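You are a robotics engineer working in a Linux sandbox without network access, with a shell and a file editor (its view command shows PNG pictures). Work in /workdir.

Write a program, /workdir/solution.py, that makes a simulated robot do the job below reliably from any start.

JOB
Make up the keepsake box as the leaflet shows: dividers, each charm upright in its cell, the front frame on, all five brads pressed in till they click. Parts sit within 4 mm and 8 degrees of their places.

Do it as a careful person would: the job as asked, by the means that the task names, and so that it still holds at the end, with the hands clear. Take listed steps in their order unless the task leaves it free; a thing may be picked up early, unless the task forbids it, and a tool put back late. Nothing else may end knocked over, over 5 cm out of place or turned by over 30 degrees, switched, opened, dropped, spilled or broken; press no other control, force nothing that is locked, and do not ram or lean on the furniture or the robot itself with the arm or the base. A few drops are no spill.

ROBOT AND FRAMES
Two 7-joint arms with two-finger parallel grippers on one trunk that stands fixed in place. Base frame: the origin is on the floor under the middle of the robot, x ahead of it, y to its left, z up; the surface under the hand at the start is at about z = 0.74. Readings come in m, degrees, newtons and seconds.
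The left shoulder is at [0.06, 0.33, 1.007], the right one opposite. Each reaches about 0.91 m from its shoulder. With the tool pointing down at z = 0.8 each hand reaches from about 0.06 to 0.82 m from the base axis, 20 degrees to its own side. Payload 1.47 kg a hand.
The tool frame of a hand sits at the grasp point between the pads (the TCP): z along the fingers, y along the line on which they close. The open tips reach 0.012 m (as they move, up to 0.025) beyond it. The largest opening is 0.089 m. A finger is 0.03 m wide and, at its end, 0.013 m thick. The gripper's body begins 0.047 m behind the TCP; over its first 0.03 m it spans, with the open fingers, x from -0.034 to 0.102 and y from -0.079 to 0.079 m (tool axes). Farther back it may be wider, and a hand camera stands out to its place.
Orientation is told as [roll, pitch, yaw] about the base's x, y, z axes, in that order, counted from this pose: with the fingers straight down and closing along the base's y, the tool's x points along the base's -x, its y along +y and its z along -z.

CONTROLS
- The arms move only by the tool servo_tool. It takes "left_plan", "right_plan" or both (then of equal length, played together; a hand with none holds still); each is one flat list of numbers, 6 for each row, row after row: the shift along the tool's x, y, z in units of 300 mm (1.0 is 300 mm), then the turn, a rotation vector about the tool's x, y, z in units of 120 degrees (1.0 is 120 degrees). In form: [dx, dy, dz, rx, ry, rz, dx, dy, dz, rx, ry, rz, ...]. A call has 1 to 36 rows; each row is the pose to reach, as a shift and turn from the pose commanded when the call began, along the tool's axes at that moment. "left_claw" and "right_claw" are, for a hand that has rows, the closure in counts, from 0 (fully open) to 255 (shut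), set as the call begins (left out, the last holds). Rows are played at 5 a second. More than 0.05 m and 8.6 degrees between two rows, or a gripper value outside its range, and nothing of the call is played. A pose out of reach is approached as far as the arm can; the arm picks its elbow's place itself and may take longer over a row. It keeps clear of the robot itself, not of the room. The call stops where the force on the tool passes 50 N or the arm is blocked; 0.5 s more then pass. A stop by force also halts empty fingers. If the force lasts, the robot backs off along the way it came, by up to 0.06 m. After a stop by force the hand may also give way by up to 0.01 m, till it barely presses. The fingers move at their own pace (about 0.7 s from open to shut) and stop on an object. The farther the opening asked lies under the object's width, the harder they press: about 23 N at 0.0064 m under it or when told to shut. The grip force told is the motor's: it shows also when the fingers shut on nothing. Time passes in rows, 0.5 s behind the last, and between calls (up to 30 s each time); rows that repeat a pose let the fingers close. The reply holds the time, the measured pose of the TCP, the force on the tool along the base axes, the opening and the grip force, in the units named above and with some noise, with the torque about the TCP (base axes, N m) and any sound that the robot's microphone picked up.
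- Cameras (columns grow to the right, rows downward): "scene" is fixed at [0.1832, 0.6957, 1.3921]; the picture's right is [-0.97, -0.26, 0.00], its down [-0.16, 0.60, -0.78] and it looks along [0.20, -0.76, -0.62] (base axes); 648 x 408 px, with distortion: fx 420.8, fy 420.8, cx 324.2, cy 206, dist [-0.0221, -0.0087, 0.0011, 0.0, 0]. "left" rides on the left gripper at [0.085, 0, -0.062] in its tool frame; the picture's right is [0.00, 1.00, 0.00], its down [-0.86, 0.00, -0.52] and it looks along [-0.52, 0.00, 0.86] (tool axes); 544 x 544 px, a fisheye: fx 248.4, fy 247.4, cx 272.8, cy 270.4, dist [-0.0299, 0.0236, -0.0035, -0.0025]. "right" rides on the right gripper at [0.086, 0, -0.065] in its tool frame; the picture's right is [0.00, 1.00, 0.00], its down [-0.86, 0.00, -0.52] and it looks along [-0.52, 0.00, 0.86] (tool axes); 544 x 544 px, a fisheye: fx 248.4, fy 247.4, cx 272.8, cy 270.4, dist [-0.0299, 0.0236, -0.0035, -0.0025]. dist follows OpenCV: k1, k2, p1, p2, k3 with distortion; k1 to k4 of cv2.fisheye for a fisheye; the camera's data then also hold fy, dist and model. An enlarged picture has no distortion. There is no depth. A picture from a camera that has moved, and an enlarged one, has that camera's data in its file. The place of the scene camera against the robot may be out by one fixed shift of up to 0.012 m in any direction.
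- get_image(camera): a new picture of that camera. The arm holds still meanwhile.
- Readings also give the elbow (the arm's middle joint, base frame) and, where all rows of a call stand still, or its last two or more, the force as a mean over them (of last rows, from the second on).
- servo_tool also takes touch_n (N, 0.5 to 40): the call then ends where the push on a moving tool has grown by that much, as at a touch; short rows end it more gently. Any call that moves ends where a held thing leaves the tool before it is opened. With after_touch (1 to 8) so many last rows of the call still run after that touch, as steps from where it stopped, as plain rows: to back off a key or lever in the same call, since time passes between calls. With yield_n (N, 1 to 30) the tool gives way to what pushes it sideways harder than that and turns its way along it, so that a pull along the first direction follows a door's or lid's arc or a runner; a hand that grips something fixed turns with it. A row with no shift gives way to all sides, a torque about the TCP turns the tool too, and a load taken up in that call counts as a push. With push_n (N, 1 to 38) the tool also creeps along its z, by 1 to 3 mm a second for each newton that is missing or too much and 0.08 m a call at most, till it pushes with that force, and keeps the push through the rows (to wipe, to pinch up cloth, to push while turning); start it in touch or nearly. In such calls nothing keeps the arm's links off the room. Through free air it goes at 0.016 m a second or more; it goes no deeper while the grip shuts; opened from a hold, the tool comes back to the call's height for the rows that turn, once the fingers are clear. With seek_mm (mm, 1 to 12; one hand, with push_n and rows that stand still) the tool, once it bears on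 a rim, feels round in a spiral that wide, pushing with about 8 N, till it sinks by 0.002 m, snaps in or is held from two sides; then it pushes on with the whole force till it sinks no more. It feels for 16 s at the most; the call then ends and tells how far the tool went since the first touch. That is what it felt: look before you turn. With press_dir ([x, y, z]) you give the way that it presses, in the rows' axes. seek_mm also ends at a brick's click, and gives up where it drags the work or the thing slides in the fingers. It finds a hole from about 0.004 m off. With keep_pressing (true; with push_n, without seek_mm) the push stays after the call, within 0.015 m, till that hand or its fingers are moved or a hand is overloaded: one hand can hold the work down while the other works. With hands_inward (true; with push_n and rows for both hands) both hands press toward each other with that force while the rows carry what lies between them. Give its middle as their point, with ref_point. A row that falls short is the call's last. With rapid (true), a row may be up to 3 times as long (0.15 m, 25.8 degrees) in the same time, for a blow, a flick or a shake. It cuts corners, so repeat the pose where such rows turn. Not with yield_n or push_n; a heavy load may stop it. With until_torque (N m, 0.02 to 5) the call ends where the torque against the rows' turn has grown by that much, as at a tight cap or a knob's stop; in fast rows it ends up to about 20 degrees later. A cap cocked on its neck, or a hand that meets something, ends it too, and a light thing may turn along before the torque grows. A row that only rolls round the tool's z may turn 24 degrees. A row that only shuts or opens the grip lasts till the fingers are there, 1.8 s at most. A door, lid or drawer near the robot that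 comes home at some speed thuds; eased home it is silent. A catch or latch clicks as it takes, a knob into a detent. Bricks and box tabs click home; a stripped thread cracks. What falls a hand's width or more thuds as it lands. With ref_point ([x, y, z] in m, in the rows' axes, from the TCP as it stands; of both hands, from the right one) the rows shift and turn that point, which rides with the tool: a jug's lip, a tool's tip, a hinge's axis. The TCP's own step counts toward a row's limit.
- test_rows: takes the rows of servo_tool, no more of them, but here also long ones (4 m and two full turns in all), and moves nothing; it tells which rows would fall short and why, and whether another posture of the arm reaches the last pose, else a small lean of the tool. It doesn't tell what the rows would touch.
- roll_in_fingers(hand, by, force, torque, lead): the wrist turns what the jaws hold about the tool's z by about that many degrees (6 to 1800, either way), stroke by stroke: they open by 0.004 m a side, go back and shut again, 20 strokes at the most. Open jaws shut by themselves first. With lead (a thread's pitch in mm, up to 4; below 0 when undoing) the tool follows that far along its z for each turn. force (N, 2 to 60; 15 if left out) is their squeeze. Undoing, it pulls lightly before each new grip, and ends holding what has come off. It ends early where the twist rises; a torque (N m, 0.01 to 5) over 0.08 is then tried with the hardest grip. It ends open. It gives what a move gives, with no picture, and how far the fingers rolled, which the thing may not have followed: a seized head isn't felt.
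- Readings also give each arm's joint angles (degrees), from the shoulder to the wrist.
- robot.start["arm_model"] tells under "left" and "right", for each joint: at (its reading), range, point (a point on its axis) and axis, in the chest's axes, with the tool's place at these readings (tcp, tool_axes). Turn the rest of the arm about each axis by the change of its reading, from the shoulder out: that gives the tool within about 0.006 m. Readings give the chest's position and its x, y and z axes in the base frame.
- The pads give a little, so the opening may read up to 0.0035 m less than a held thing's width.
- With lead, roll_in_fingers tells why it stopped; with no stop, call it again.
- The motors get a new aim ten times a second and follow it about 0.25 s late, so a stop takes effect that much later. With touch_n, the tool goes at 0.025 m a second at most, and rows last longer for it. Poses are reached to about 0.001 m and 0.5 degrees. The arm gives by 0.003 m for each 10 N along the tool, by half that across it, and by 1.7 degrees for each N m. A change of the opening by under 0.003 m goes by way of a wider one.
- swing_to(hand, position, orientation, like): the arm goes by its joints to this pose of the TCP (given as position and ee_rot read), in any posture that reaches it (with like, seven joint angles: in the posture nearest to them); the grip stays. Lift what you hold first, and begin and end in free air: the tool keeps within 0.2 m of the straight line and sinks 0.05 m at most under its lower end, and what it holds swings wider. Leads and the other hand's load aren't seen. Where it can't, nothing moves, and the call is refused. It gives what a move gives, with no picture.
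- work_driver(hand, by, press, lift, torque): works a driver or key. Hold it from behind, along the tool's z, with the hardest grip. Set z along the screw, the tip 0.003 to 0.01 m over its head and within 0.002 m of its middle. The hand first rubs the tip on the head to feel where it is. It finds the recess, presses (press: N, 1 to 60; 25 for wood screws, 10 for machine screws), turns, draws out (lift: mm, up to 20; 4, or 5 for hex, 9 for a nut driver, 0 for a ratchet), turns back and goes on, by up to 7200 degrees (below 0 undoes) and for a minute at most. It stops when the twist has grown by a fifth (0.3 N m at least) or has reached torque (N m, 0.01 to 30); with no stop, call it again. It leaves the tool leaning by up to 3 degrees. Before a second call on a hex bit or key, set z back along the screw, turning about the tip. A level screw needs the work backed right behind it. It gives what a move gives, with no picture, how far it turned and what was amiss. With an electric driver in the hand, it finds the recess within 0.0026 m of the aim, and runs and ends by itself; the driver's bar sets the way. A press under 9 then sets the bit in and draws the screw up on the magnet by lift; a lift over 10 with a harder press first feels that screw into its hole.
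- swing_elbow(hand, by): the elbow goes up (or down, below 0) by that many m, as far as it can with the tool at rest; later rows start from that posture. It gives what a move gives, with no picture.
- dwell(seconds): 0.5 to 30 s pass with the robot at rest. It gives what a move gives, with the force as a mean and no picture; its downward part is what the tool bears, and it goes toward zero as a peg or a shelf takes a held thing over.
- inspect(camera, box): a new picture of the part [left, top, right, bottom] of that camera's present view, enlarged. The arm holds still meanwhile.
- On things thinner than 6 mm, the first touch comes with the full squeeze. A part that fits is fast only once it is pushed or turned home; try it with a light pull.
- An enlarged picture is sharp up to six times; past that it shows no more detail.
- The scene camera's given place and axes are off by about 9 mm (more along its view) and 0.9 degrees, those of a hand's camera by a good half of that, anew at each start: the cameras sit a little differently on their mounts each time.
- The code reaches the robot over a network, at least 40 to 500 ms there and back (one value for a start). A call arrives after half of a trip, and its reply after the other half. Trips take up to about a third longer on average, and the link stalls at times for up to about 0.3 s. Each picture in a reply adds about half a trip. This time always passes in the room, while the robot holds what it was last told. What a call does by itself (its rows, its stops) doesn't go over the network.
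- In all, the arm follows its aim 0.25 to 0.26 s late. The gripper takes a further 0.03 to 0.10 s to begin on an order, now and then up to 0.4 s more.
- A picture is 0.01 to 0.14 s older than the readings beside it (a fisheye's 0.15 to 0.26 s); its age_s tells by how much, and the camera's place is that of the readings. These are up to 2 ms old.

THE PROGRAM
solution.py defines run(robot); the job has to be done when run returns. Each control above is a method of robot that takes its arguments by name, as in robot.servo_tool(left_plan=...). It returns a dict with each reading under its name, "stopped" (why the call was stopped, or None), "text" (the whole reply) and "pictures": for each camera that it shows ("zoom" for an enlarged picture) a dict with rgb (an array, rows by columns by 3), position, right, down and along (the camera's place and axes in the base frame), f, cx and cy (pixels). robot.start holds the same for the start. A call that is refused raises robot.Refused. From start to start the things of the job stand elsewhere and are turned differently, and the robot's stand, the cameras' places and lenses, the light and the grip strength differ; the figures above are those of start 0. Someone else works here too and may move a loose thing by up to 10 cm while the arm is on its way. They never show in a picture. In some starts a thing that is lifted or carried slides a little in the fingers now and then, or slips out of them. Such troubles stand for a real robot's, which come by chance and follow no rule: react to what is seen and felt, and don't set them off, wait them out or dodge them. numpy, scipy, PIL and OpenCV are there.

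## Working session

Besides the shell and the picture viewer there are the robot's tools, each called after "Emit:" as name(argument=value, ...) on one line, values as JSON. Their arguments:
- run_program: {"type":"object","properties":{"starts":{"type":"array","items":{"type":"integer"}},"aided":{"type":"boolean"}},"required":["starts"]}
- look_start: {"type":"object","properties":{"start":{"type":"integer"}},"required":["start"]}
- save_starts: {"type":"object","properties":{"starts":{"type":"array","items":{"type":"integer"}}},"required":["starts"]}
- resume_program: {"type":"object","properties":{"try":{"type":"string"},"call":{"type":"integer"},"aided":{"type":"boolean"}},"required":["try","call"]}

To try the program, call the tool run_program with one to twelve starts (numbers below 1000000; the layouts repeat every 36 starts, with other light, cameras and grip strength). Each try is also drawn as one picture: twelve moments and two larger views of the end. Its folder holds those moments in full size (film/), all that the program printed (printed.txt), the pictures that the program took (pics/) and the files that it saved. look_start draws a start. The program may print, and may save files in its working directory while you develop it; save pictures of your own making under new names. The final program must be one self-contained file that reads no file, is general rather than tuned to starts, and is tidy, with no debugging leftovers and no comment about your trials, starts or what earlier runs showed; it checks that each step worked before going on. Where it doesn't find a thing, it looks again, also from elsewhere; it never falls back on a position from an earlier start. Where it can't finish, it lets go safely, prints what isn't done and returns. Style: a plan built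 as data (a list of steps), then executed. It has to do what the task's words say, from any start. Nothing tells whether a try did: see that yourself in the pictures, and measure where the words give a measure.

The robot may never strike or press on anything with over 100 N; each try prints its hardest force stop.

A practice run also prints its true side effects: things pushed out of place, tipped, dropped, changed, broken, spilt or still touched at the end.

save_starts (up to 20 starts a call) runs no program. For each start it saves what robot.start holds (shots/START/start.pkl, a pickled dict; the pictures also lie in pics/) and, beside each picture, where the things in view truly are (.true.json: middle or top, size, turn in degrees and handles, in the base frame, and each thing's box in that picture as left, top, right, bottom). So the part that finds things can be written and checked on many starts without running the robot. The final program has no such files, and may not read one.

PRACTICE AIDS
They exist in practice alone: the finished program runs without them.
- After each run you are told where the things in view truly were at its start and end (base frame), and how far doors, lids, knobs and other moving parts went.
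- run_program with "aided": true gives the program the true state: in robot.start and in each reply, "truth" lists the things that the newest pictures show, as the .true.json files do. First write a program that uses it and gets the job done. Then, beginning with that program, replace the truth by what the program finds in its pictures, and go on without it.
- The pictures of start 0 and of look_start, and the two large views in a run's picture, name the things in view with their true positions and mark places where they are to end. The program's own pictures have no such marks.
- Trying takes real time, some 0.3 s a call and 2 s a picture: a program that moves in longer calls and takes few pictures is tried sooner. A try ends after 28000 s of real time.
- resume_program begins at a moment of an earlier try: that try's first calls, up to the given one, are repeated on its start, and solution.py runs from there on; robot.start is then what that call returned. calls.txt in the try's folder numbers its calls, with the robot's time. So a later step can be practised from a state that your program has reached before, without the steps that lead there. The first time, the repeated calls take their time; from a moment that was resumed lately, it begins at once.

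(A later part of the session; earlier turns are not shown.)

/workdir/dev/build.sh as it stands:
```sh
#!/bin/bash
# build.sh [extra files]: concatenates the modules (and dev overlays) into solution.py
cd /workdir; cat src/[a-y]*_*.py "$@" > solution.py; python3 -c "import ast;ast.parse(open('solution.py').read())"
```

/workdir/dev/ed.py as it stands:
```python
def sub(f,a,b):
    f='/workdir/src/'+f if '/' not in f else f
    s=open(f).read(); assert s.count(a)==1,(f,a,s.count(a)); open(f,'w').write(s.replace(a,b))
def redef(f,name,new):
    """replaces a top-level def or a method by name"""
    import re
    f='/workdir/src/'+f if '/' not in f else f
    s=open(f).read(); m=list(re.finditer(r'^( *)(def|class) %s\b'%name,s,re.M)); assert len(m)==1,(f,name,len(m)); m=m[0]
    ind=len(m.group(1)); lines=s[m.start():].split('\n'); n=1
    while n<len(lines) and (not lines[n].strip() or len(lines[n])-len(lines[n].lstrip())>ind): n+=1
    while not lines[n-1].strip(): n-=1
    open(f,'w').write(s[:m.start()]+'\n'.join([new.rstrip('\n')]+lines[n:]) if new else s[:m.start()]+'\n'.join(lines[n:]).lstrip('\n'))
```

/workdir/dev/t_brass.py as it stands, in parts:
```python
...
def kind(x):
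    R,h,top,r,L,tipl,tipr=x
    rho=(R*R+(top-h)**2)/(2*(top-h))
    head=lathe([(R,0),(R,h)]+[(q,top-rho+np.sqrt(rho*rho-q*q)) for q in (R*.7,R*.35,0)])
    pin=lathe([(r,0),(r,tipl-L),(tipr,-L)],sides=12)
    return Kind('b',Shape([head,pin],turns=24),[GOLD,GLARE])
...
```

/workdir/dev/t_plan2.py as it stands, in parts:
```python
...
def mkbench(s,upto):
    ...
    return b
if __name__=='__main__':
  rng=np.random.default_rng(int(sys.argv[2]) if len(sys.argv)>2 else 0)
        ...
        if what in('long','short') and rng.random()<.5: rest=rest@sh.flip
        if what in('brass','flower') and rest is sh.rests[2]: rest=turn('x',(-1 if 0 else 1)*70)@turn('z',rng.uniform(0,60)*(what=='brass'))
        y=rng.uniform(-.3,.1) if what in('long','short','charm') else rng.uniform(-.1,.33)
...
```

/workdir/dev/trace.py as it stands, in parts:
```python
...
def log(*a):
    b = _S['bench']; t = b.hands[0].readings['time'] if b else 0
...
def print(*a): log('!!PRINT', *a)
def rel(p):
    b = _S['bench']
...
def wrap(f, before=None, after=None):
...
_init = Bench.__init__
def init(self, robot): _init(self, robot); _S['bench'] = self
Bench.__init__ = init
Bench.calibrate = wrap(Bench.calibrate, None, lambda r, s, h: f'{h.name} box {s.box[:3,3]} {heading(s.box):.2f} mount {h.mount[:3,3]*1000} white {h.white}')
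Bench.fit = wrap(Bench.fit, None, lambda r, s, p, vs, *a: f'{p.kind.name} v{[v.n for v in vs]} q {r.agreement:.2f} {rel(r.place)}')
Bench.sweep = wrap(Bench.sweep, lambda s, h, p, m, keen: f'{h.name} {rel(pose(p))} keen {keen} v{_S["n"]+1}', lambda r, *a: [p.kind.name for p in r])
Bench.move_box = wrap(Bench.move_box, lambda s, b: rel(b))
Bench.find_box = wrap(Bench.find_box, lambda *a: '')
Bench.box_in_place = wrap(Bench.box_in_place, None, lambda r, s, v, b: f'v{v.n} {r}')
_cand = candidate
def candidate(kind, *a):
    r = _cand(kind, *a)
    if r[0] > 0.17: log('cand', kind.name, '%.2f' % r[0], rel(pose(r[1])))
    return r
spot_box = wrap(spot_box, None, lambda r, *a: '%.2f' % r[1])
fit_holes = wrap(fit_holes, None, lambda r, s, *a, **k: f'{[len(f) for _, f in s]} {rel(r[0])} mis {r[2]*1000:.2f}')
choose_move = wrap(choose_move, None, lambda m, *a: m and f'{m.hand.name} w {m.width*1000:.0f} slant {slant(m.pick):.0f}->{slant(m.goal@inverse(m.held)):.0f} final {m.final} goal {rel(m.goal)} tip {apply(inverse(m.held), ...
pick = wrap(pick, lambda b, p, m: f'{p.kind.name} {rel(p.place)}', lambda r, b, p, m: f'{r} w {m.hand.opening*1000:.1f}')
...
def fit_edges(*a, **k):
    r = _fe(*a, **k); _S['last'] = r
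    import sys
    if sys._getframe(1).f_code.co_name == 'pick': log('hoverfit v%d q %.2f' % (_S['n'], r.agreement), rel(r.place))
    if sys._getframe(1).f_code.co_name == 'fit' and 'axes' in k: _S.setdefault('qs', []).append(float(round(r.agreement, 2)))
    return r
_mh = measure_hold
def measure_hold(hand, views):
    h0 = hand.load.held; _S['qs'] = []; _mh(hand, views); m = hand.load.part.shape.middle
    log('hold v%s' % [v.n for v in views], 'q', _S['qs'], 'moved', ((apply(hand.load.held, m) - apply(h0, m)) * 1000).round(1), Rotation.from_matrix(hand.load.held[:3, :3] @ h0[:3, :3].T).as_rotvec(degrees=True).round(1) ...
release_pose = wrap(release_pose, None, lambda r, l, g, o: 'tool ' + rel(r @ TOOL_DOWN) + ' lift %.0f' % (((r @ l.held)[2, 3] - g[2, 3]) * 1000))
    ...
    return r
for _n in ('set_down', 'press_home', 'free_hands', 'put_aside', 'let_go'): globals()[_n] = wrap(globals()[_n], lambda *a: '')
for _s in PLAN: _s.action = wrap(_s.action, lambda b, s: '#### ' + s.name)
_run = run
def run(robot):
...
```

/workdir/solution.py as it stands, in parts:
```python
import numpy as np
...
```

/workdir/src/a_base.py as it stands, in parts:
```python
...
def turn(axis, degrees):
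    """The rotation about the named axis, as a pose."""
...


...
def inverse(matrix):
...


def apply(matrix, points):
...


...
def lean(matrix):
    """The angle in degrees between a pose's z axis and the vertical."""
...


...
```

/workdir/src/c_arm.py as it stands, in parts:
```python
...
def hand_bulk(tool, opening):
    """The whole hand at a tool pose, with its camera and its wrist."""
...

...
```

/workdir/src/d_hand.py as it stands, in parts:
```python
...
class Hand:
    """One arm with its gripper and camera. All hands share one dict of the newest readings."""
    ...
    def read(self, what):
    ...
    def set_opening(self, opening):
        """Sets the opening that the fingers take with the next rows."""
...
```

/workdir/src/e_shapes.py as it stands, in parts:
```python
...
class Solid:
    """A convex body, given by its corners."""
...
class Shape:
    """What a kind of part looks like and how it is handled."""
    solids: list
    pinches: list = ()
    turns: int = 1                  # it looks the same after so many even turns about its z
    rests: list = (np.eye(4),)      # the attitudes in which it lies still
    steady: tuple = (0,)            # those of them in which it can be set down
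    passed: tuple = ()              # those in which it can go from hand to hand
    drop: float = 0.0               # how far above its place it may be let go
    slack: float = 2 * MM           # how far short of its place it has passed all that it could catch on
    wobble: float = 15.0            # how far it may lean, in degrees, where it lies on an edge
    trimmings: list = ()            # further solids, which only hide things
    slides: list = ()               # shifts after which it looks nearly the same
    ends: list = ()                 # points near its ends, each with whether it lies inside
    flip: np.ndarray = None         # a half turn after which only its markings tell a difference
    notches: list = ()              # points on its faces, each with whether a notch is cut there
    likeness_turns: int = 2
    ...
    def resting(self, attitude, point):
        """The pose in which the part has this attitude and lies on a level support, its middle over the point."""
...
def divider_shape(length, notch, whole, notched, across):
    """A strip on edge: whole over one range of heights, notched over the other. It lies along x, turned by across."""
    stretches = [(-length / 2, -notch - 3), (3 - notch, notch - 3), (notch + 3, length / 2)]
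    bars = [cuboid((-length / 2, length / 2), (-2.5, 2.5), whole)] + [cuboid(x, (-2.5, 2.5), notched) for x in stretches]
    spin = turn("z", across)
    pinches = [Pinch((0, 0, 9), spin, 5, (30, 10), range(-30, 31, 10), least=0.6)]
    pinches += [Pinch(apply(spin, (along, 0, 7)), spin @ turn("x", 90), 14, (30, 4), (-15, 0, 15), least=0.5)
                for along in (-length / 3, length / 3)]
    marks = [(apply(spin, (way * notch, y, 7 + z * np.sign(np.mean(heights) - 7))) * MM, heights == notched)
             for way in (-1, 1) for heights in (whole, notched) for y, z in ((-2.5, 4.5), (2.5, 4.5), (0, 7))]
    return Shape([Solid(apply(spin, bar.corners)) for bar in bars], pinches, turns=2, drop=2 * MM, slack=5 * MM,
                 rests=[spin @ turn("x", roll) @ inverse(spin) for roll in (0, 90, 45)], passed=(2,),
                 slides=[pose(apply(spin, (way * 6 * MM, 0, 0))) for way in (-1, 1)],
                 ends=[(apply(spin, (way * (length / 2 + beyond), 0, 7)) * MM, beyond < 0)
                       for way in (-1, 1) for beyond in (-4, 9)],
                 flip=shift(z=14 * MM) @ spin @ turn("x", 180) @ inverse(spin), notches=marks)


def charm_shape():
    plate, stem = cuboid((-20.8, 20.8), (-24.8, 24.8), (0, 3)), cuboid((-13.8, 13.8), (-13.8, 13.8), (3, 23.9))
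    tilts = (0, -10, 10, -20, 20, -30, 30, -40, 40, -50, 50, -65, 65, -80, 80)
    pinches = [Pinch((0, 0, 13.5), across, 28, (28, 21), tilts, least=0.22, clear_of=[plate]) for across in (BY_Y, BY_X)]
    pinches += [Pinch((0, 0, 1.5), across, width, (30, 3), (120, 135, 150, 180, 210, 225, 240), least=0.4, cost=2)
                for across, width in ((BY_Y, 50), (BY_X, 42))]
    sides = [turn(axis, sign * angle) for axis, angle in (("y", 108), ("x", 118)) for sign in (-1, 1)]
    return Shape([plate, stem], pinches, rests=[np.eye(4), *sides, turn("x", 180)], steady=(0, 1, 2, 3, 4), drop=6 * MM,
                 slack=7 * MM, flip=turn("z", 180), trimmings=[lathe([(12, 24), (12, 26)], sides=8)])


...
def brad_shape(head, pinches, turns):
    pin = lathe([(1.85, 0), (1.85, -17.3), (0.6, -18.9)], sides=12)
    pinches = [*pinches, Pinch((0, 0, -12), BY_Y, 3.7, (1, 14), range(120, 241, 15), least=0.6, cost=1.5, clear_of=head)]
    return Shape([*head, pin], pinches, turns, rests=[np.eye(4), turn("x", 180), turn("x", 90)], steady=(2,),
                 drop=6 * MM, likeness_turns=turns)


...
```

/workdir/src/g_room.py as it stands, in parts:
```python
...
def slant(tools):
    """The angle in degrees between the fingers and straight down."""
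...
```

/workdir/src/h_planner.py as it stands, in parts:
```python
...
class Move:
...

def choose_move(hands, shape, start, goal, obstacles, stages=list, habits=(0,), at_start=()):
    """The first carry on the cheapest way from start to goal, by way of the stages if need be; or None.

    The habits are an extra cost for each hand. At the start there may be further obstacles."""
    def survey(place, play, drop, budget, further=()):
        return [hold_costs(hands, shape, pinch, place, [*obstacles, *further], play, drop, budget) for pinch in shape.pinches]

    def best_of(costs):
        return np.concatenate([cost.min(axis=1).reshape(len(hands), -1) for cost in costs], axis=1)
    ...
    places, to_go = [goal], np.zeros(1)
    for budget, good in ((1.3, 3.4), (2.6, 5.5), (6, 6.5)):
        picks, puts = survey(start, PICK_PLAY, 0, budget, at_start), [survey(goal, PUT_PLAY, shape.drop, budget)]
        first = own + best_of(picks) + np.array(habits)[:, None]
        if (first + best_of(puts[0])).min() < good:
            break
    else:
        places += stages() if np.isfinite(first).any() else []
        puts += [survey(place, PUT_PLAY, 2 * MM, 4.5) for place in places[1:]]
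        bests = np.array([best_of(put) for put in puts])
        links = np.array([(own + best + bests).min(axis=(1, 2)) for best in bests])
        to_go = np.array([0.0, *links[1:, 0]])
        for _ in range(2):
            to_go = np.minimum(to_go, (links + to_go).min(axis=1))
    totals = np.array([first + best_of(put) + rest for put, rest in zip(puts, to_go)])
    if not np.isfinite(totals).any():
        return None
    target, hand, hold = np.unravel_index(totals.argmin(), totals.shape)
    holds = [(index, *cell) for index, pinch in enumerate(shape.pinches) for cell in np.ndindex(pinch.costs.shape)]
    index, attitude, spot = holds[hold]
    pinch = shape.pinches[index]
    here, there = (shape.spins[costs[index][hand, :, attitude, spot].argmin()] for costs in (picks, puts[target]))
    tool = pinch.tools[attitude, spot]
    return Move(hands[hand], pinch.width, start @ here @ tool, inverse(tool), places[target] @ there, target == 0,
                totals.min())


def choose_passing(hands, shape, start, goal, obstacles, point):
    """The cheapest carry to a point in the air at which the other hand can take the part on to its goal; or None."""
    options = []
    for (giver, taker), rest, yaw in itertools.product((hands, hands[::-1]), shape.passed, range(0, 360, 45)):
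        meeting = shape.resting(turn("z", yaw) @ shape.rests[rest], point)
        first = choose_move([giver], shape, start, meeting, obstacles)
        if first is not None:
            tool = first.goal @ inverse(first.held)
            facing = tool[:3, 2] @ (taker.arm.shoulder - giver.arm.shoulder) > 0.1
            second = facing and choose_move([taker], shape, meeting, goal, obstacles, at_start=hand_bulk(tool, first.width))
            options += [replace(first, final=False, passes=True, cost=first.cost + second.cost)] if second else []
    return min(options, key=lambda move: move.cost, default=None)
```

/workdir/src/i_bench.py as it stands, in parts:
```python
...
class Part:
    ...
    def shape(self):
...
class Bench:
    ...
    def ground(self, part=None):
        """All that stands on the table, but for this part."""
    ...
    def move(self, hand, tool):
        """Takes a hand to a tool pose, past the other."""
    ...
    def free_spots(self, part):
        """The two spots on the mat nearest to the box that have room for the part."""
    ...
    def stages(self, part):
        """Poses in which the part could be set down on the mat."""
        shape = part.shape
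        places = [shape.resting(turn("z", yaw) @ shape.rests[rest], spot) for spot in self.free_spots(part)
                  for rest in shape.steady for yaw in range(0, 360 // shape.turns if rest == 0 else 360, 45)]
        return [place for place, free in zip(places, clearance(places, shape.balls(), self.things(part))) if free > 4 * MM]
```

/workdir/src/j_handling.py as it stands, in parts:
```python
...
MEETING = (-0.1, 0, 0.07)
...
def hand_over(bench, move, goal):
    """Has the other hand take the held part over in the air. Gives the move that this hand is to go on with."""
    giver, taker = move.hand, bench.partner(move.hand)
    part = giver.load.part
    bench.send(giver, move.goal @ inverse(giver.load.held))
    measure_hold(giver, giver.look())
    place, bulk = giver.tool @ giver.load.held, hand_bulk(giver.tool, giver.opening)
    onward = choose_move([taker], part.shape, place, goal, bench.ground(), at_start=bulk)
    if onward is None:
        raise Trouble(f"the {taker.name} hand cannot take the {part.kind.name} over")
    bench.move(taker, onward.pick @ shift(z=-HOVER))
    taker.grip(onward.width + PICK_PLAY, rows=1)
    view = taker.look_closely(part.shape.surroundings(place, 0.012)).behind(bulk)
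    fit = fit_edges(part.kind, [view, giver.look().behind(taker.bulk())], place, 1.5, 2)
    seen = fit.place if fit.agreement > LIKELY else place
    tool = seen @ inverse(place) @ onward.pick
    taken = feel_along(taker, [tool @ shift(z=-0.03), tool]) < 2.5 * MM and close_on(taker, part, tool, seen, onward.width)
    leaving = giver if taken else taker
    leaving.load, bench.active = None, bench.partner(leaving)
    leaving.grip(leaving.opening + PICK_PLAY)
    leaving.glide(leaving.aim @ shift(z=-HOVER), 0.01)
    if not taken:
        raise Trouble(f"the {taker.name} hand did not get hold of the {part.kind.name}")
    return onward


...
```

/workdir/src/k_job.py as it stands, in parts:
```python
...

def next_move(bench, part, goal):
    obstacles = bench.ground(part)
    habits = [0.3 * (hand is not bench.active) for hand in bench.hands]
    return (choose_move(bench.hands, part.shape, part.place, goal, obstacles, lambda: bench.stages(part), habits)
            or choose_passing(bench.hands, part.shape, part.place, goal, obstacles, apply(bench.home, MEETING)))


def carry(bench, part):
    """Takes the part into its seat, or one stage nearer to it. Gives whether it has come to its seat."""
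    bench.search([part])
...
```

```bash
cd /workdir && cat > /tmp/e3.py <<'EOF'
exec(open('/workdir/dev/ed.py').read())
sub('e_shapes.py','''    steady: tuple = (0,)            # those of them in which it can be set down
    passed: tuple = ()              # those in which it can go from hand to hand
''','''    stances: list = (np.eye(4),)    # those in which it can be let go on the mat
    offers: list = ()               # those in which it can go from hand to hand
''')
sub('e_shapes.py','''    return Shape([Solid(apply(spin, bar.corners)) for bar in bars], pinches, turns=2, drop=2 * MM, slack=5 * MM,
                 rests=[spin @ turn("x", roll) @ inverse(spin) for roll in (0, 90, 45)], passed=(2,),
''','''    rests = [spin @ turn("x", roll) @ inverse(spin) for roll in (0, 90, 45)]
    return Shape([Solid(apply(spin, bar.corners)) for bar in bars], pinches, turns=2, rests=rests, offers=rests[2:],
                 drop=2 * MM, slack=5 * MM,
''')
sub('e_shapes.py','''    sides = [turn(axis, sign * angle) for axis, angle in (("y", 108), ("x", 118)) for sign in (-1, 1)]
    return Shape([plate, stem], pinches, rests=[np.eye(4), *sides, turn("x", 180)], steady=(0, 1, 2, 3, 4), drop=6 * MM,
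''','''    stances = [np.eye(4)] + [turn(axis, sign * angle) for axis, angle in (("y", 108), ("x", 118)) for sign in (-1, 1)]
    return Shape([plate, stem], pinches, rests=[*stances, turn("x", 180)], stances=stances, drop=6 * MM,
''')
sub('e_shapes.py','''turn("x", 90)], steady=(2,),
                 drop=6 * MM,''','''turn("x", 90)],
                 stances=[turn("x", 90), turn("x", 102)], drop=6 * MM,''')
sub('i_bench.py','''        places = [shape.resting(turn("z", yaw) @ shape.rests[rest], spot) for spot in self.free_spots(part)
                  for rest in shape.steady for yaw in range(0, 360 // shape.turns if rest == 0 else 360, 45)]
''','''        places = [shape.resting(turn("z", yaw) @ stance, spot) for spot in self.free_spots(part)
                  for stance in shape.stances for yaw in range(0, 360 if lean(stance) else 360 // shape.turns, 45)]
''')
sub('h_planner.py','survey(place, PUT_PLAY, 2 * MM, 4.5)','survey(place, PUT_PLAY, shape.drop, 4.5)')
sub('h_planner.py','''    for (giver, taker), rest, yaw in itertools.product((hands, hands[::-1]), shape.passed, range(0, 360, 45)):
        meeting = shape.resting(turn("z", yaw) @ shape.rests[rest], point)
''','''    for (giver, taker), offer, yaw in itertools.product((hands, hands[::-1]), shape.offers, range(0, 360, 45)):
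        meeting = shape.resting(turn("z", yaw) @ offer, point)
''')
EOF
python3 /tmp/e3.py; sed -i "s/rest=turn('x',(-1 if 0 else 1)\*70)@/rest=turn('x',90)@/" dev/t_plan2.py; grep -n "steady" src/*.py dev/t_*.py | head; (python3 dev/t_plan2.py brass 1 & python3 dev/t_plan2.py flower 1 > /tmp/o2; wait; cat /tmp/o2; python3 dev/t_plan2.py charm 1) 2>&1 | cut -c1-170
```

```text
17 brass lean 90 room 2 [-184.5968   79.7154] ('left', 'w18', 'final', np.False_, 'passes', False, 'slant 5->0', 'cost 8.0') 12s
15 brass lean 90 room 2 [-121.0687   40.8401] None 4s
27 brass lean 90 room 3 [-182.4591  160.1628] None 2s
25 brass lean 90 room 30 [  9.8754 221.4397] ('left', 'w18', 'final', np.False_, 'passes', False, 'slant 1->0', 'cost 8.4') 9s
2 brass lean 90 room 2 [-124.4054  328.1724] ('left', 'w18', 'final', np.False_, 'passes', False, 'slant 3->0', 'cost 8.0') 10s
11 brass lean 180 room 30 [-15.6463 152.2029] ('left', 'w18', 'final', np.False_, 'passes', False, 'slant 60->18', 'cost 13.7') 12s
20 brass lean 90 room 1 [-98.4367  -0.6685] None 3s
17 brass lean 90 room 30 [-49.4881 270.7816] ('left', 'w18', 'final', np.False_, 'passes', False, 'slant 6->0', 'cost 8.1') 11s
28 brass lean 90 room 1 [-127.5522  -37.2746] None 2s
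5 brass lean 180 room 11 [-143.9683  -80.2255] ('left', 'w18', 'final', np.False_, 'passes', False, 'slant 60->18', 'cost 14.1') 9s
17 flower lean 90 room 2 [-116.4129  -41.7575] None 1s
31 flower lean 180 room 30 [-58.0975 255.9121] ('left', 'w26', 'final', np.False_, 'passes', False, 'slant 60->30', 'cost 15.5') 6s
3 flower lean 90 room 1 [-37.7342 118.9608] None 1s
5 flower lean 90 room 30 [  9.8754 221.4397] ('left', 'w26', 'final', np.False_, 'passes', False, 'slant 15->15', 'cost 10.6') 6s
2 flower lean 90 room 2 [-124.4054  328.1724] ('left', 'w26', 'final', np.False_, 'passes', False, 'slant 0->0', 'cost 9.6') 6s
11 flower lean 180 room 30 [-15.6463 152.2029] ('left', 'w26', 'final', np.False_, 'passes', False, 'slant 45->33', 'cost 15.8') 6s
20 flower lean 180 room 2 [-103.5367  -90.2744] None 6s
33 flower lean 180 room 7 [-126.5585  157.7955] ('left', 'w4', 'final', np.False_, 'passes', False, 'slant 30->53', 'cost 16.6') 6s
3 flower lean 180 room 3 [-178.832   -74.8783] ('left', 'w4', 'final', np.False_, 'passes', False, 'slant 30->53', 'cost 16.3') 6s
13 flower lean 180 room 9 [-60.1261 124.5546] ('left', 'w26', 'final', np.False_, 'passes', False, 'slant 60->18', 'cost 16.6') 6s
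17 charm lean 108 room 2 [ -97.1231 -120.6321] ('right', 'w28', 'final', np.False_, 'passes', False, 'slant 58->50', 'cost 11.9') 5s
11 charm lean 118 room 30 [ -50.297  -288.7435] None 5s
19 charm lean 108 room 1 [-137.1358   44.5986] ('left', 'w50', 'final', np.False_, 'passes', False, 'slant 12->12', 'cost 15.6') 5s
24 charm lean 118 room 4 [-165.7426 -210.1731] None 5s
27 charm lean 108 room 1 [-109.881    79.4017] ('right', 'w28', 'final', np.False_, 'passes', False, 'slant 58->50', 'cost 13.0') 5s
22 charm lean 180 room 15 [-144.9221 -250.2159] ('left', 'w50', 'final', np.False_, 'passes', False, 'slant 30->42', 'cost 17.5') 5s
33 charm lean 118 room 2 [-118.2714   72.4933] None 4s
7 charm lean 118 room 30 [ -53.2092 -201.2918] None 4s
35 charm lean 108 room 3 [-111.8548   -0.2705] ('right', 'w28', 'final', np.False_, 'passes', False, 'slant 58->50', 'cost 11.9') 4s
31 charm lean 108 room 30 [  30.968  -204.6661] ('right', 'w50', 'final', np.False_, 'passes', False, 'slant 12->12', 'cost 15.1') 5s
```

```bash
cd /workdir && cat > /tmp/e4.py <<'EOF'
exec(open('/workdir/dev/ed.py').read())
sub('e_shapes.py','stances=[turn("x", 90), turn("x", 102)]','stances=[turn("x", 90)]')
sub('e_shapes.py','''stances=stances, drop=6 * MM,
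                 slack=7 * MM,''','''stances=stances, drop=6 * MM,
                 offers=[turn(axis, angle) for axis in "xy" for angle in (-60, 60)],
                 slack=7 * MM,''')
redef('k_job.py','next_move','''def next_move(bench, part, goal):
    """The next carry that brings the part nearer to its goal, or None."""
    obstacles = bench.ground(part)
    habits = [0.3 * (hand is not bench.active) for hand in bench.hands]
    moves = [choose_move(bench.hands, part.shape, part.place, goal, obstacles, lambda: bench.stages(part), habits)]
    if moves[0] is None or moves[0].cost > 9:
        moves.append(choose_passing(bench.hands, part.shape, part.place, goal, obstacles, apply(bench.home, MEETING)))
    return min(filter(None, moves), key=lambda move: move.cost, default=None)
''')
EOF
python3 /tmp/e4.py;  (python3 dev/t_plan2.py brass 1 & python3 dev/t_plan2.py flower 1 > /tmp/o2; wait; cat /tmp/o2; python3 dev/t_plan2.py charm 1) 2>&1 | sed 's/np\.//g' | cut -c1-170
```

```text
17 brass lean 90 room 2 [-184.5968   79.7154] ('left', 'w18', 'final', False_, 'passes', False, 'slant 5->0', 'cost 8.0') 7s
15 brass lean 90 room 2 [-121.0687   40.8401] None 4s
27 brass lean 90 room 3 [-182.4591  160.1628] None 2s
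25 brass lean 90 room 30 [  9.8754 221.4397] ('left', 'w18', 'final', False_, 'passes', False, 'slant 1->0', 'cost 8.4') 6s
2 brass lean 90 room 2 [-124.4054  328.1724] ('left', 'w18', 'final', False_, 'passes', False, 'slant 3->0', 'cost 8.0') 6s
11 brass lean 180 room 30 [-15.6463 152.2029] ('left', 'w18', 'final', False_, 'passes', False, 'slant 60->30', 'cost 14.5') 7s
20 brass lean 90 room 1 [-98.4367  -0.6685] None 3s
17 brass lean 90 room 30 [-49.4881 270.7816] ('left', 'w18', 'final', False_, 'passes', False, 'slant 6->0', 'cost 8.1') 7s
28 brass lean 90 room 1 [-127.5522  -37.2746] None 2s
5 brass lean 180 room 11 [-143.9683  -80.2255] ('left', 'w18', 'final', False_, 'passes', False, 'slant 60->30', 'cost 14.9') 6s
17 flower lean 90 room 2 [-116.4129  -41.7575] None 1s
31 flower lean 180 room 30 [-58.0975 255.9121] ('left', 'w26', 'final', False_, 'passes', False, 'slant 60->30', 'cost 15.5') 3s
3 flower lean 90 room 1 [-37.7342 118.9608] None 1s
5 flower lean 90 room 30 [  9.8754 221.4397] ('left', 'w26', 'final', False_, 'passes', False, 'slant 15->15', 'cost 10.6') 3s
2 flower lean 90 room 2 [-124.4054  328.1724] ('left', 'w26', 'final', False_, 'passes', False, 'slant 0->0', 'cost 9.6') 3s
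11 flower lean 180 room 30 [-15.6463 152.2029] None 3s
20 flower lean 180 room 2 [-103.5367  -90.2744] None 3s
33 flower lean 180 room 7 [-126.5585  157.7955] ('left', 'w26', 'final', False_, 'passes', False, 'slant 60->30', 'cost 17.1') 3s
3 flower lean 180 room 3 [-178.832   -74.8783] ('right', 'w26', 'final', False_, 'passes', False, 'slant 60->30', 'cost 16.6') 3s
13 flower lean 180 room 9 [-60.1261 124.5546] ('left', 'w26', 'final', False_, 'passes', False, 'slant 60->30', 'cost 16.7') 4s
17 charm lean 108 room 2 [ -97.1231 -120.6321] ('right', 'w28', 'final', False_, 'passes', False, 'slant 58->50', 'cost 11.9') 17s
11 charm lean 118 room 30 [ -50.297  -288.7435] ('right', 'w42', 'final', False, 'passes', True, 'slant 2->60', 'cost 12.1') 16s
19 charm lean 108 room 1 [-137.1358   44.5986] ('left', 'w50', 'final', False_, 'passes', False, 'slant 12->12', 'cost 15.6') 18s
24 charm lean 118 room 4 [-165.7426 -210.1731] ('right', 'w42', 'final', False, 'passes', True, 'slant 2->60', 'cost 12.4') 16s
27 charm lean 108 room 1 [-109.881    79.4017] ('right', 'w28', 'final', False_, 'passes', False, 'slant 58->50', 'cost 13.0') 16s
22 charm lean 180 room 15 [-144.9221 -250.2159] ('right', 'w50', 'final', False, 'passes', True, 'slant 60->60', 'cost 15.7') 15s
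33 charm lean 118 room 2 [-118.2714   72.4933] ('left', 'w42', 'final', False, 'passes', True, 'slant 2->60', 'cost 12.4') 12s
7 charm lean 118 room 30 [ -53.2092 -201.2918] ('right', 'w42', 'final', False, 'passes', True, 'slant 2->60', 'cost 13.2') 14s
35 charm lean 108 room 3 [-111.8548   -0.2705] ('right', 'w28', 'final', False_, 'passes', False, 'slant 58->50', 'cost 11.9') 16s
31 charm lean 108 room 30 [  30.968  -204.6661] ('right', 'w50', 'final', False_, 'passes', False, 'slant 12->12', 'cost 15.1') 13s
```

```bash
cd /workdir && cat > /tmp/d2.py <<'EOF'
src=open('/workdir/dev/t_plan2.py').read().replace("__name__=='__main__'","0"); exec(src)
b=mkbench(31,7); st=PLAN[7]; p=next(p for p in b.parts if p.kind is st.kind and p.step is None); p.step=st; sh=p.shape
p.place=sh.resting(turn('z',20)@sh.rests[1],apply(b.home,(0.03,-0.2,0))); obs=b.ground(p); goal=b.box@st.seat
for (giver,taker),(k,offer),yaw in itertools.product((b.hands,b.hands[::-1]),enumerate(sh.offers),range(0,360,45)):
    meeting=sh.resting(turn('z',yaw)@offer,apply(b.home,MEETING))
    first=choose_move([giver],sh,p.place,meeting,obs)
    if first:
        tool=first.goal@inverse(first.held); f=tool[:3,2]@(taker.arm.shoulder-giver.arm.shoulder)
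        s=choose_move([taker],sh,meeting,goal,obs,at_start=hand_bulk(tool,first.width)) if f>0.1 else None
        s2=choose_move([taker],sh,meeting,goal,obs) if f>0.1 else None
        print(giver.name,k,yaw,'w%.0f'%(first.width*1000),'%.1f slant %.0f facing %.2f'%(first.cost,slant(tool),f),s and round(s.cost,1),s2 and round(s2.cost,1))
EOF
python3 /tmp/d2.py
```

```text
right 2 0 w28 3.5 slant 20 facing 0.00 None None
right 2 45 w28 3.5 slant 20 facing -0.16 None None
right 2 90 w28 3.5 slant 20 facing -0.23 None None
right 2 135 w28 3.5 slant 20 facing -0.16 None None
right 2 180 w28 3.5 slant 20 facing -0.00 None None
right 2 225 w28 3.5 slant 20 facing 0.16 None 4.9
right 2 270 w28 3.5 slant 20 facing 0.23 None 7.4
right 2 315 w28 3.5 slant 20 facing 0.16 None 5.1
```

```bash
cd /workdir && cat > /tmp/e5.py <<'EOF'
exec(open('/workdir/dev/ed.py').read())
sub('e_shapes.py','''    offers: list = ()               # those in which it can go from hand to hand
''','''    offers: list = ()               # those in which it can go from hand to hand
    giving: list = ()               # the pinches that then leave room for the other hand
''')
sub('e_shapes.py','''offers=rests[2:],
                 drop''','''offers=rests[2:],
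                 giving=pinches[1:], drop''')
sub('e_shapes.py','''for angle in (-60, 60)],
''','''for angle in (-60, 60)], giving=pinches[2:],
''')
sub('h_planner.py','''def choose_move(hands, shape, start, goal, obstacles, stages=list, habits=(0,), at_start=()):''','''def choose_move(hands, shape, pinches, start, goal, obstacles, stages=list, habits=(0,), at_start=()):''')
s=open('/workdir/src/h_planner.py').read()
s=s.replace('in shape.pinches','in pinches').replace('enumerate(shape.pinches)','enumerate(pinches)').replace('shape.pinches[index]','pinches[index]')
s=s.replace('choose_move([giver], shape, start','choose_move([giver], shape, shape.giving, start')
s=s.replace('''            second = facing and choose_move([taker], shape, meeting, goal, obstacles, at_start=hand_bulk(tool, first.width))
''','''            second = facing and choose_move([taker], shape, shape.pinches, meeting, goal, obstacles,
                                            at_start=hand_bulk(tool, first.width))
''')
open('/workdir/src/h_planner.py','w').write(s)
sub('j_handling.py','choose_move([taker], part.shape, place','choose_move([taker], part.shape, part.shape.pinches, place')
redef('k_job.py','next_move','''def next_move(bench, part, goal):
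    """The next carry that brings the part nearer to its goal, or None."""
    shape, obstacles = part.shape, bench.ground(part)
    habits = [0.3 * (hand is not bench.active) for hand in bench.hands]
    moves = [choose_move(bench.hands, shape, shape.pinches, part.place, goal, obstacles, partial(bench.stages, part), habits)]
    if moves[0] is None or moves[0].cost > 9:
        moves.append(choose_passing(bench.hands, shape, part.place, goal, obstacles, apply(bench.home, MEETING)))
    return min(filter(None, moves), key=lambda move: move.cost, default=None)
''')
EOF
python3 /tmp/e5.py; (python3 dev/t_plan2.py charm 1 & python3 dev/t_plan2.py long 1 > /tmp/o2; wait; cat /tmp/o2) 2>&1 | sed 's/np\.//g' | cut -c1-170
```

```text
17 charm lean 108 room 2 [ -97.1231 -120.6321] ('right', 'w28', 'final', False_, 'passes', False, 'slant 58->50', 'cost 11.9') 10s
11 charm lean 118 room 30 [ -50.297  -288.7435] ('right', 'w42', 'final', False, 'passes', True, 'slant 2->60', 'cost 12.1') 10s
19 charm lean 108 room 1 [-137.1358   44.5986] ('right', 'w50', 'final', False, 'passes', True, 'slant 12->60', 'cost 12.6') 11s
24 charm lean 118 room 4 [-165.7426 -210.1731] ('left', 'w42', 'final', False, 'passes', True, 'slant 2->60', 'cost 12.3') 11s
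27 charm lean 108 room 1 [-109.881    79.4017] ('right', 'w50', 'final', False, 'passes', True, 'slant 12->60', 'cost 12.9') 10s
22 charm lean 180 room 15 [-144.9221 -250.2159] ('right', 'w50', 'final', False, 'passes', True, 'slant 60->60', 'cost 15.7') 10s
33 charm lean 118 room 2 [-118.2714   72.4933] ('left', 'w42', 'final', False, 'passes', True, 'slant 2->60', 'cost 12.4') 10s
7 charm lean 118 room 30 [ -53.2092 -201.2918] ('left', 'w42', 'final', False, 'passes', True, 'slant 2->60', 'cost 12.5') 11s
35 charm lean 108 room 3 [-111.8548   -0.2705] ('right', 'w28', 'final', False_, 'passes', False, 'slant 58->50', 'cost 11.9') 9s
31 charm lean 108 room 30 [  30.968  -204.6661] ('right', 'w50', 'final', False, 'passes', True, 'slant 12->60', 'cost 12.3') 11s
17 long lean 90 room 1 [-117.3371   49.3858] ('right', 'w14', 'final', False, 'passes', True, 'slant 0->45', 'cost 7.4') 1s
18 long lean 90 room 30 [  -1.2714 -219.2875] ('right', 'w14', 'final', False, 'passes', True, 'slant 0->45', 'cost 7.2') 1s
35 long lean 90 room 0 [  47.4345 -187.6853] ('right', 'w14', 'final', False, 'passes', True, 'slant 0->45', 'cost 7.2') 1s
34 long lean 90 room 28 [  -8.6676 -216.3671] ('right', 'w14', 'final', False, 'passes', True, 'slant 0->45', 'cost 7.2') 1s
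14 long lean 90 room 1 [-152.0252 -116.4969] None 1s
31 long lean 90 room 30 [-113.6693 -140.9772] ('left', 'w14', 'final', False, 'passes', True, 'slant 0->45', 'cost 7.2') 1s
22 long lean 90 room 3 [  42.4622 -122.0019] None 1s
21 long lean 90 room 30 [ -23.641  -212.5264] ('left', 'w14', 'final', False, 'passes', True, 'slant 0->45', 'cost 7.8') 1s
5 long lean 90 room 0 [-124.576  -122.6237] None 1s
27 long lean 90 room 30 [ -71.9753 -163.26  ] ('right', 'w14', 'final', False, 'passes', True, 'slant 0->45', 'cost 7.2') 1s
```

```bash
cd /workdir && python3 - <<'EOF'
exec(open('/workdir/dev/ed.py').read())
f='/workdir/dev/trace.py'
sub(f,'''fit_holes = wrap(fit_holes, None, lambda r, s, *a, **k: f'{[len(f) for _, f in s]} {rel(r[0])} mis {r[2]*1000:.2f}')''',
'''fit_holes = wrap(fit_holes, None, lambda r, v, f, *a, **k: f'{len(f)} {rel(r[0])} mis {r[1]*1000:.2f}')
fit_mount = wrap(fit_mount, None, lambda r, s, *a, **k: f'{[len(f) for _, f in s]} mis {r[2]*1000:.2f}')''')
sub(f,'''choose_move = wrap(choose_move, None, lambda m, *a: m and f'{m.hand.name} w''','''next_move = wrap(next_move, None, lambda m, *a: m and f'{m.hand.name} cost {m.cost:.1f}{" PASS" * m.passes} w''')
sub(f,'''    if sys._getframe(1).f_code.co_name == 'pick':''','''    if sys._getframe(1).f_code.co_name in ('pick', 'hand_over'):''')
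sub(f,'''def measure_hold(hand, views):
    h0 = hand.load.held; _S['qs'] = []; _mh(hand, views); m = hand.load.part.shape.middle
    log('hold v%s' % [v.n for v in views], 'q',''','''def measure_hold(hand, *a):
    h0 = hand.load.held; _S['qs'] = []; _mh(hand, *a); m = hand.load.part.shape.middle
    log('hold v%s' % _S['n'], 'q',''')
sub(f,"'put_aside', 'let_go')","'put_aside', 'let_go', 'hand_over', 'drag')")
sub(f,'''for _s in PLAN: _s.action = wrap(_s.action, lambda b, s: '#### ' + s.name)
''','''def _dump(b, s):
    st = dict(start=_S['start'], box=b.box, home=b.home, active=b.active and b.hands.index(b.active), done=[PLAN.index(x) for x in b.done],
              hands=[dict(mount=h.mount, white=h.white, aim=h.aim, claw=h.claw) for h in b.hands], calls=_S['calls'], n=_S['n'],
              parts=[dict(place=p.place, last_seen=p.last_seen, step=p.step and PLAN.index(p.step), seated=p.seated, stuck=p.stuck, sounds=p.sounds) for p in b.parts])
    pickle.dump(st, open('s%04d.pkl' % _S['calls'], 'wb'))
    return '#### ' + s.name
for _s in PLAN: _s.action = wrap(_s.action, _dump)
''')
sub(f,'''def init(self, robot): _init(self, robot); _S['bench'] = self
''','''def init(self, robot):
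    st = _S.get('resume')
    if st:
        class R: pass
        r = R(); r.start = st['start']; _init(self, r); self.hands[0].readings.update({k: v for k, v in robot.start.items() if k != 'pictures'})
        self.box, self.home, self.done = st['box'], st['home'], {PLAN[i] for i in st['done']}
        self.active = None if st['active'] is None else self.hands[st['active']]
        for h, d in zip(self.hands, st['hands']): h.__dict__.update(d); h.robot = robot
        for p, d in zip(self.parts, st['parts']): p.__dict__.update(d); p.step = d['step'] and PLAN[d['step']]
        _S['calls'], _S['n'], _S['start'] = st['calls'], st['n'], st['start']
    else:
        _init(self, robot)
        _S['start'] = dict(robot.start, pictures={k: dict(p, rgb=np.zeros((p['rgb'].shape[0], p['rgb'].shape[1], 3), np.uint8)) for k, p in robot.start['pictures'].items() if k != 'scene'})
        for p in _S['start']['pictures'].values(): p['rgb'] = np.broadcast_to(np.zeros((1, 1, 1), np.uint8), p['rgb'].shape)[:, :, :1].copy()
    _S['bench'] = self
''')
open('/workdir/dev/chaos.py','w').write('''
# ---- dev overlay: practice drops
CHAOS = dict(p={}, seed=0, when=(1.5, 9), most=1)
_play, _close = Hand.play, close_on
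def close_on(hand, part, *a):
    r = _close(hand, part, *a)
    if 'rng' not in _S: _S['rng'] = np.random.default_rng([CHAOS['seed'], int(abs(_S['start']['left_position'][0]) * 1e4), int(abs(_S['start']['right_position'][1]) * 1e4)]); _S['drops'] = {}
    p = max([v for k, v in CHAOS['p'].items() if k in part.kind.name] + [0])
    _S['due'] = None
    if r and _S['drops'].get(id(part), 0) < CHAOS['most'] and _S['rng'].random() < p: _S['due'] = hand.readings['time'] + _S['rng'].uniform(*CHAOS['when'])
    return r
def play(self, poses, **k):
    due = _S.get('due')
    if due and self.load is not None and not k and self.readings['time'] + 0.2 * len(poses) + 0.5 > due:
        n = int(np.clip((due - self.readings['time']) / 0.2, 0, len(poses) - 1)); load = self.load; _S['due'] = None
        _S['drops'][id(load.part)] = _S['drops'].get(id(load.part), 0) + 1
        if n: _play(self, poses[:n])
        log('!!DROP', load.part.kind.name, rel(self.tool @ load.held))
        self.load = None; self.set_opening(load.width + 0.012); _play(self, (poses[n:] + poses[-1:] * 2)[:2]); self.set_opening(0); self.load = load
        return _play(self, [self.aim] * 3)
    return _play(self, poses, **k)
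Hand.play = play
''')
EOF
cat > dev/resume.py <<'EOF'
# resume.py RUN CALL -> /tmp/resume.py overlay
import sys,glob,base64,zlib
b=open(glob.glob(f'/workdir/runs/{sys.argv[1]}*/s{int(sys.argv[2]):04d}.pkl')[0],'rb').read()
open('/tmp/resume.py','w').write(f"\nimport base64, zlib\n_S['resume'] = pickle.loads(zlib.decompress(base64.b64decode({base64.b64encode(zlib.compress(b))!r})))\n")
EOF
cat > /tmp/cfg.py <<'EOF'

CHAOS.update(p={'divider':0.75}, seed=1)
PLAN[6:] = [PLAN[15], PLAN[-1]]
EOF
dev/build.sh dev/trace.py dev/chaos.py /tmp/cfg.py && python3 -c "
import os; os.chdir('/tmp'); exec(open('/workdir/solution.py').read()); print(len(PLAN))"
```

```text
(no output)
```

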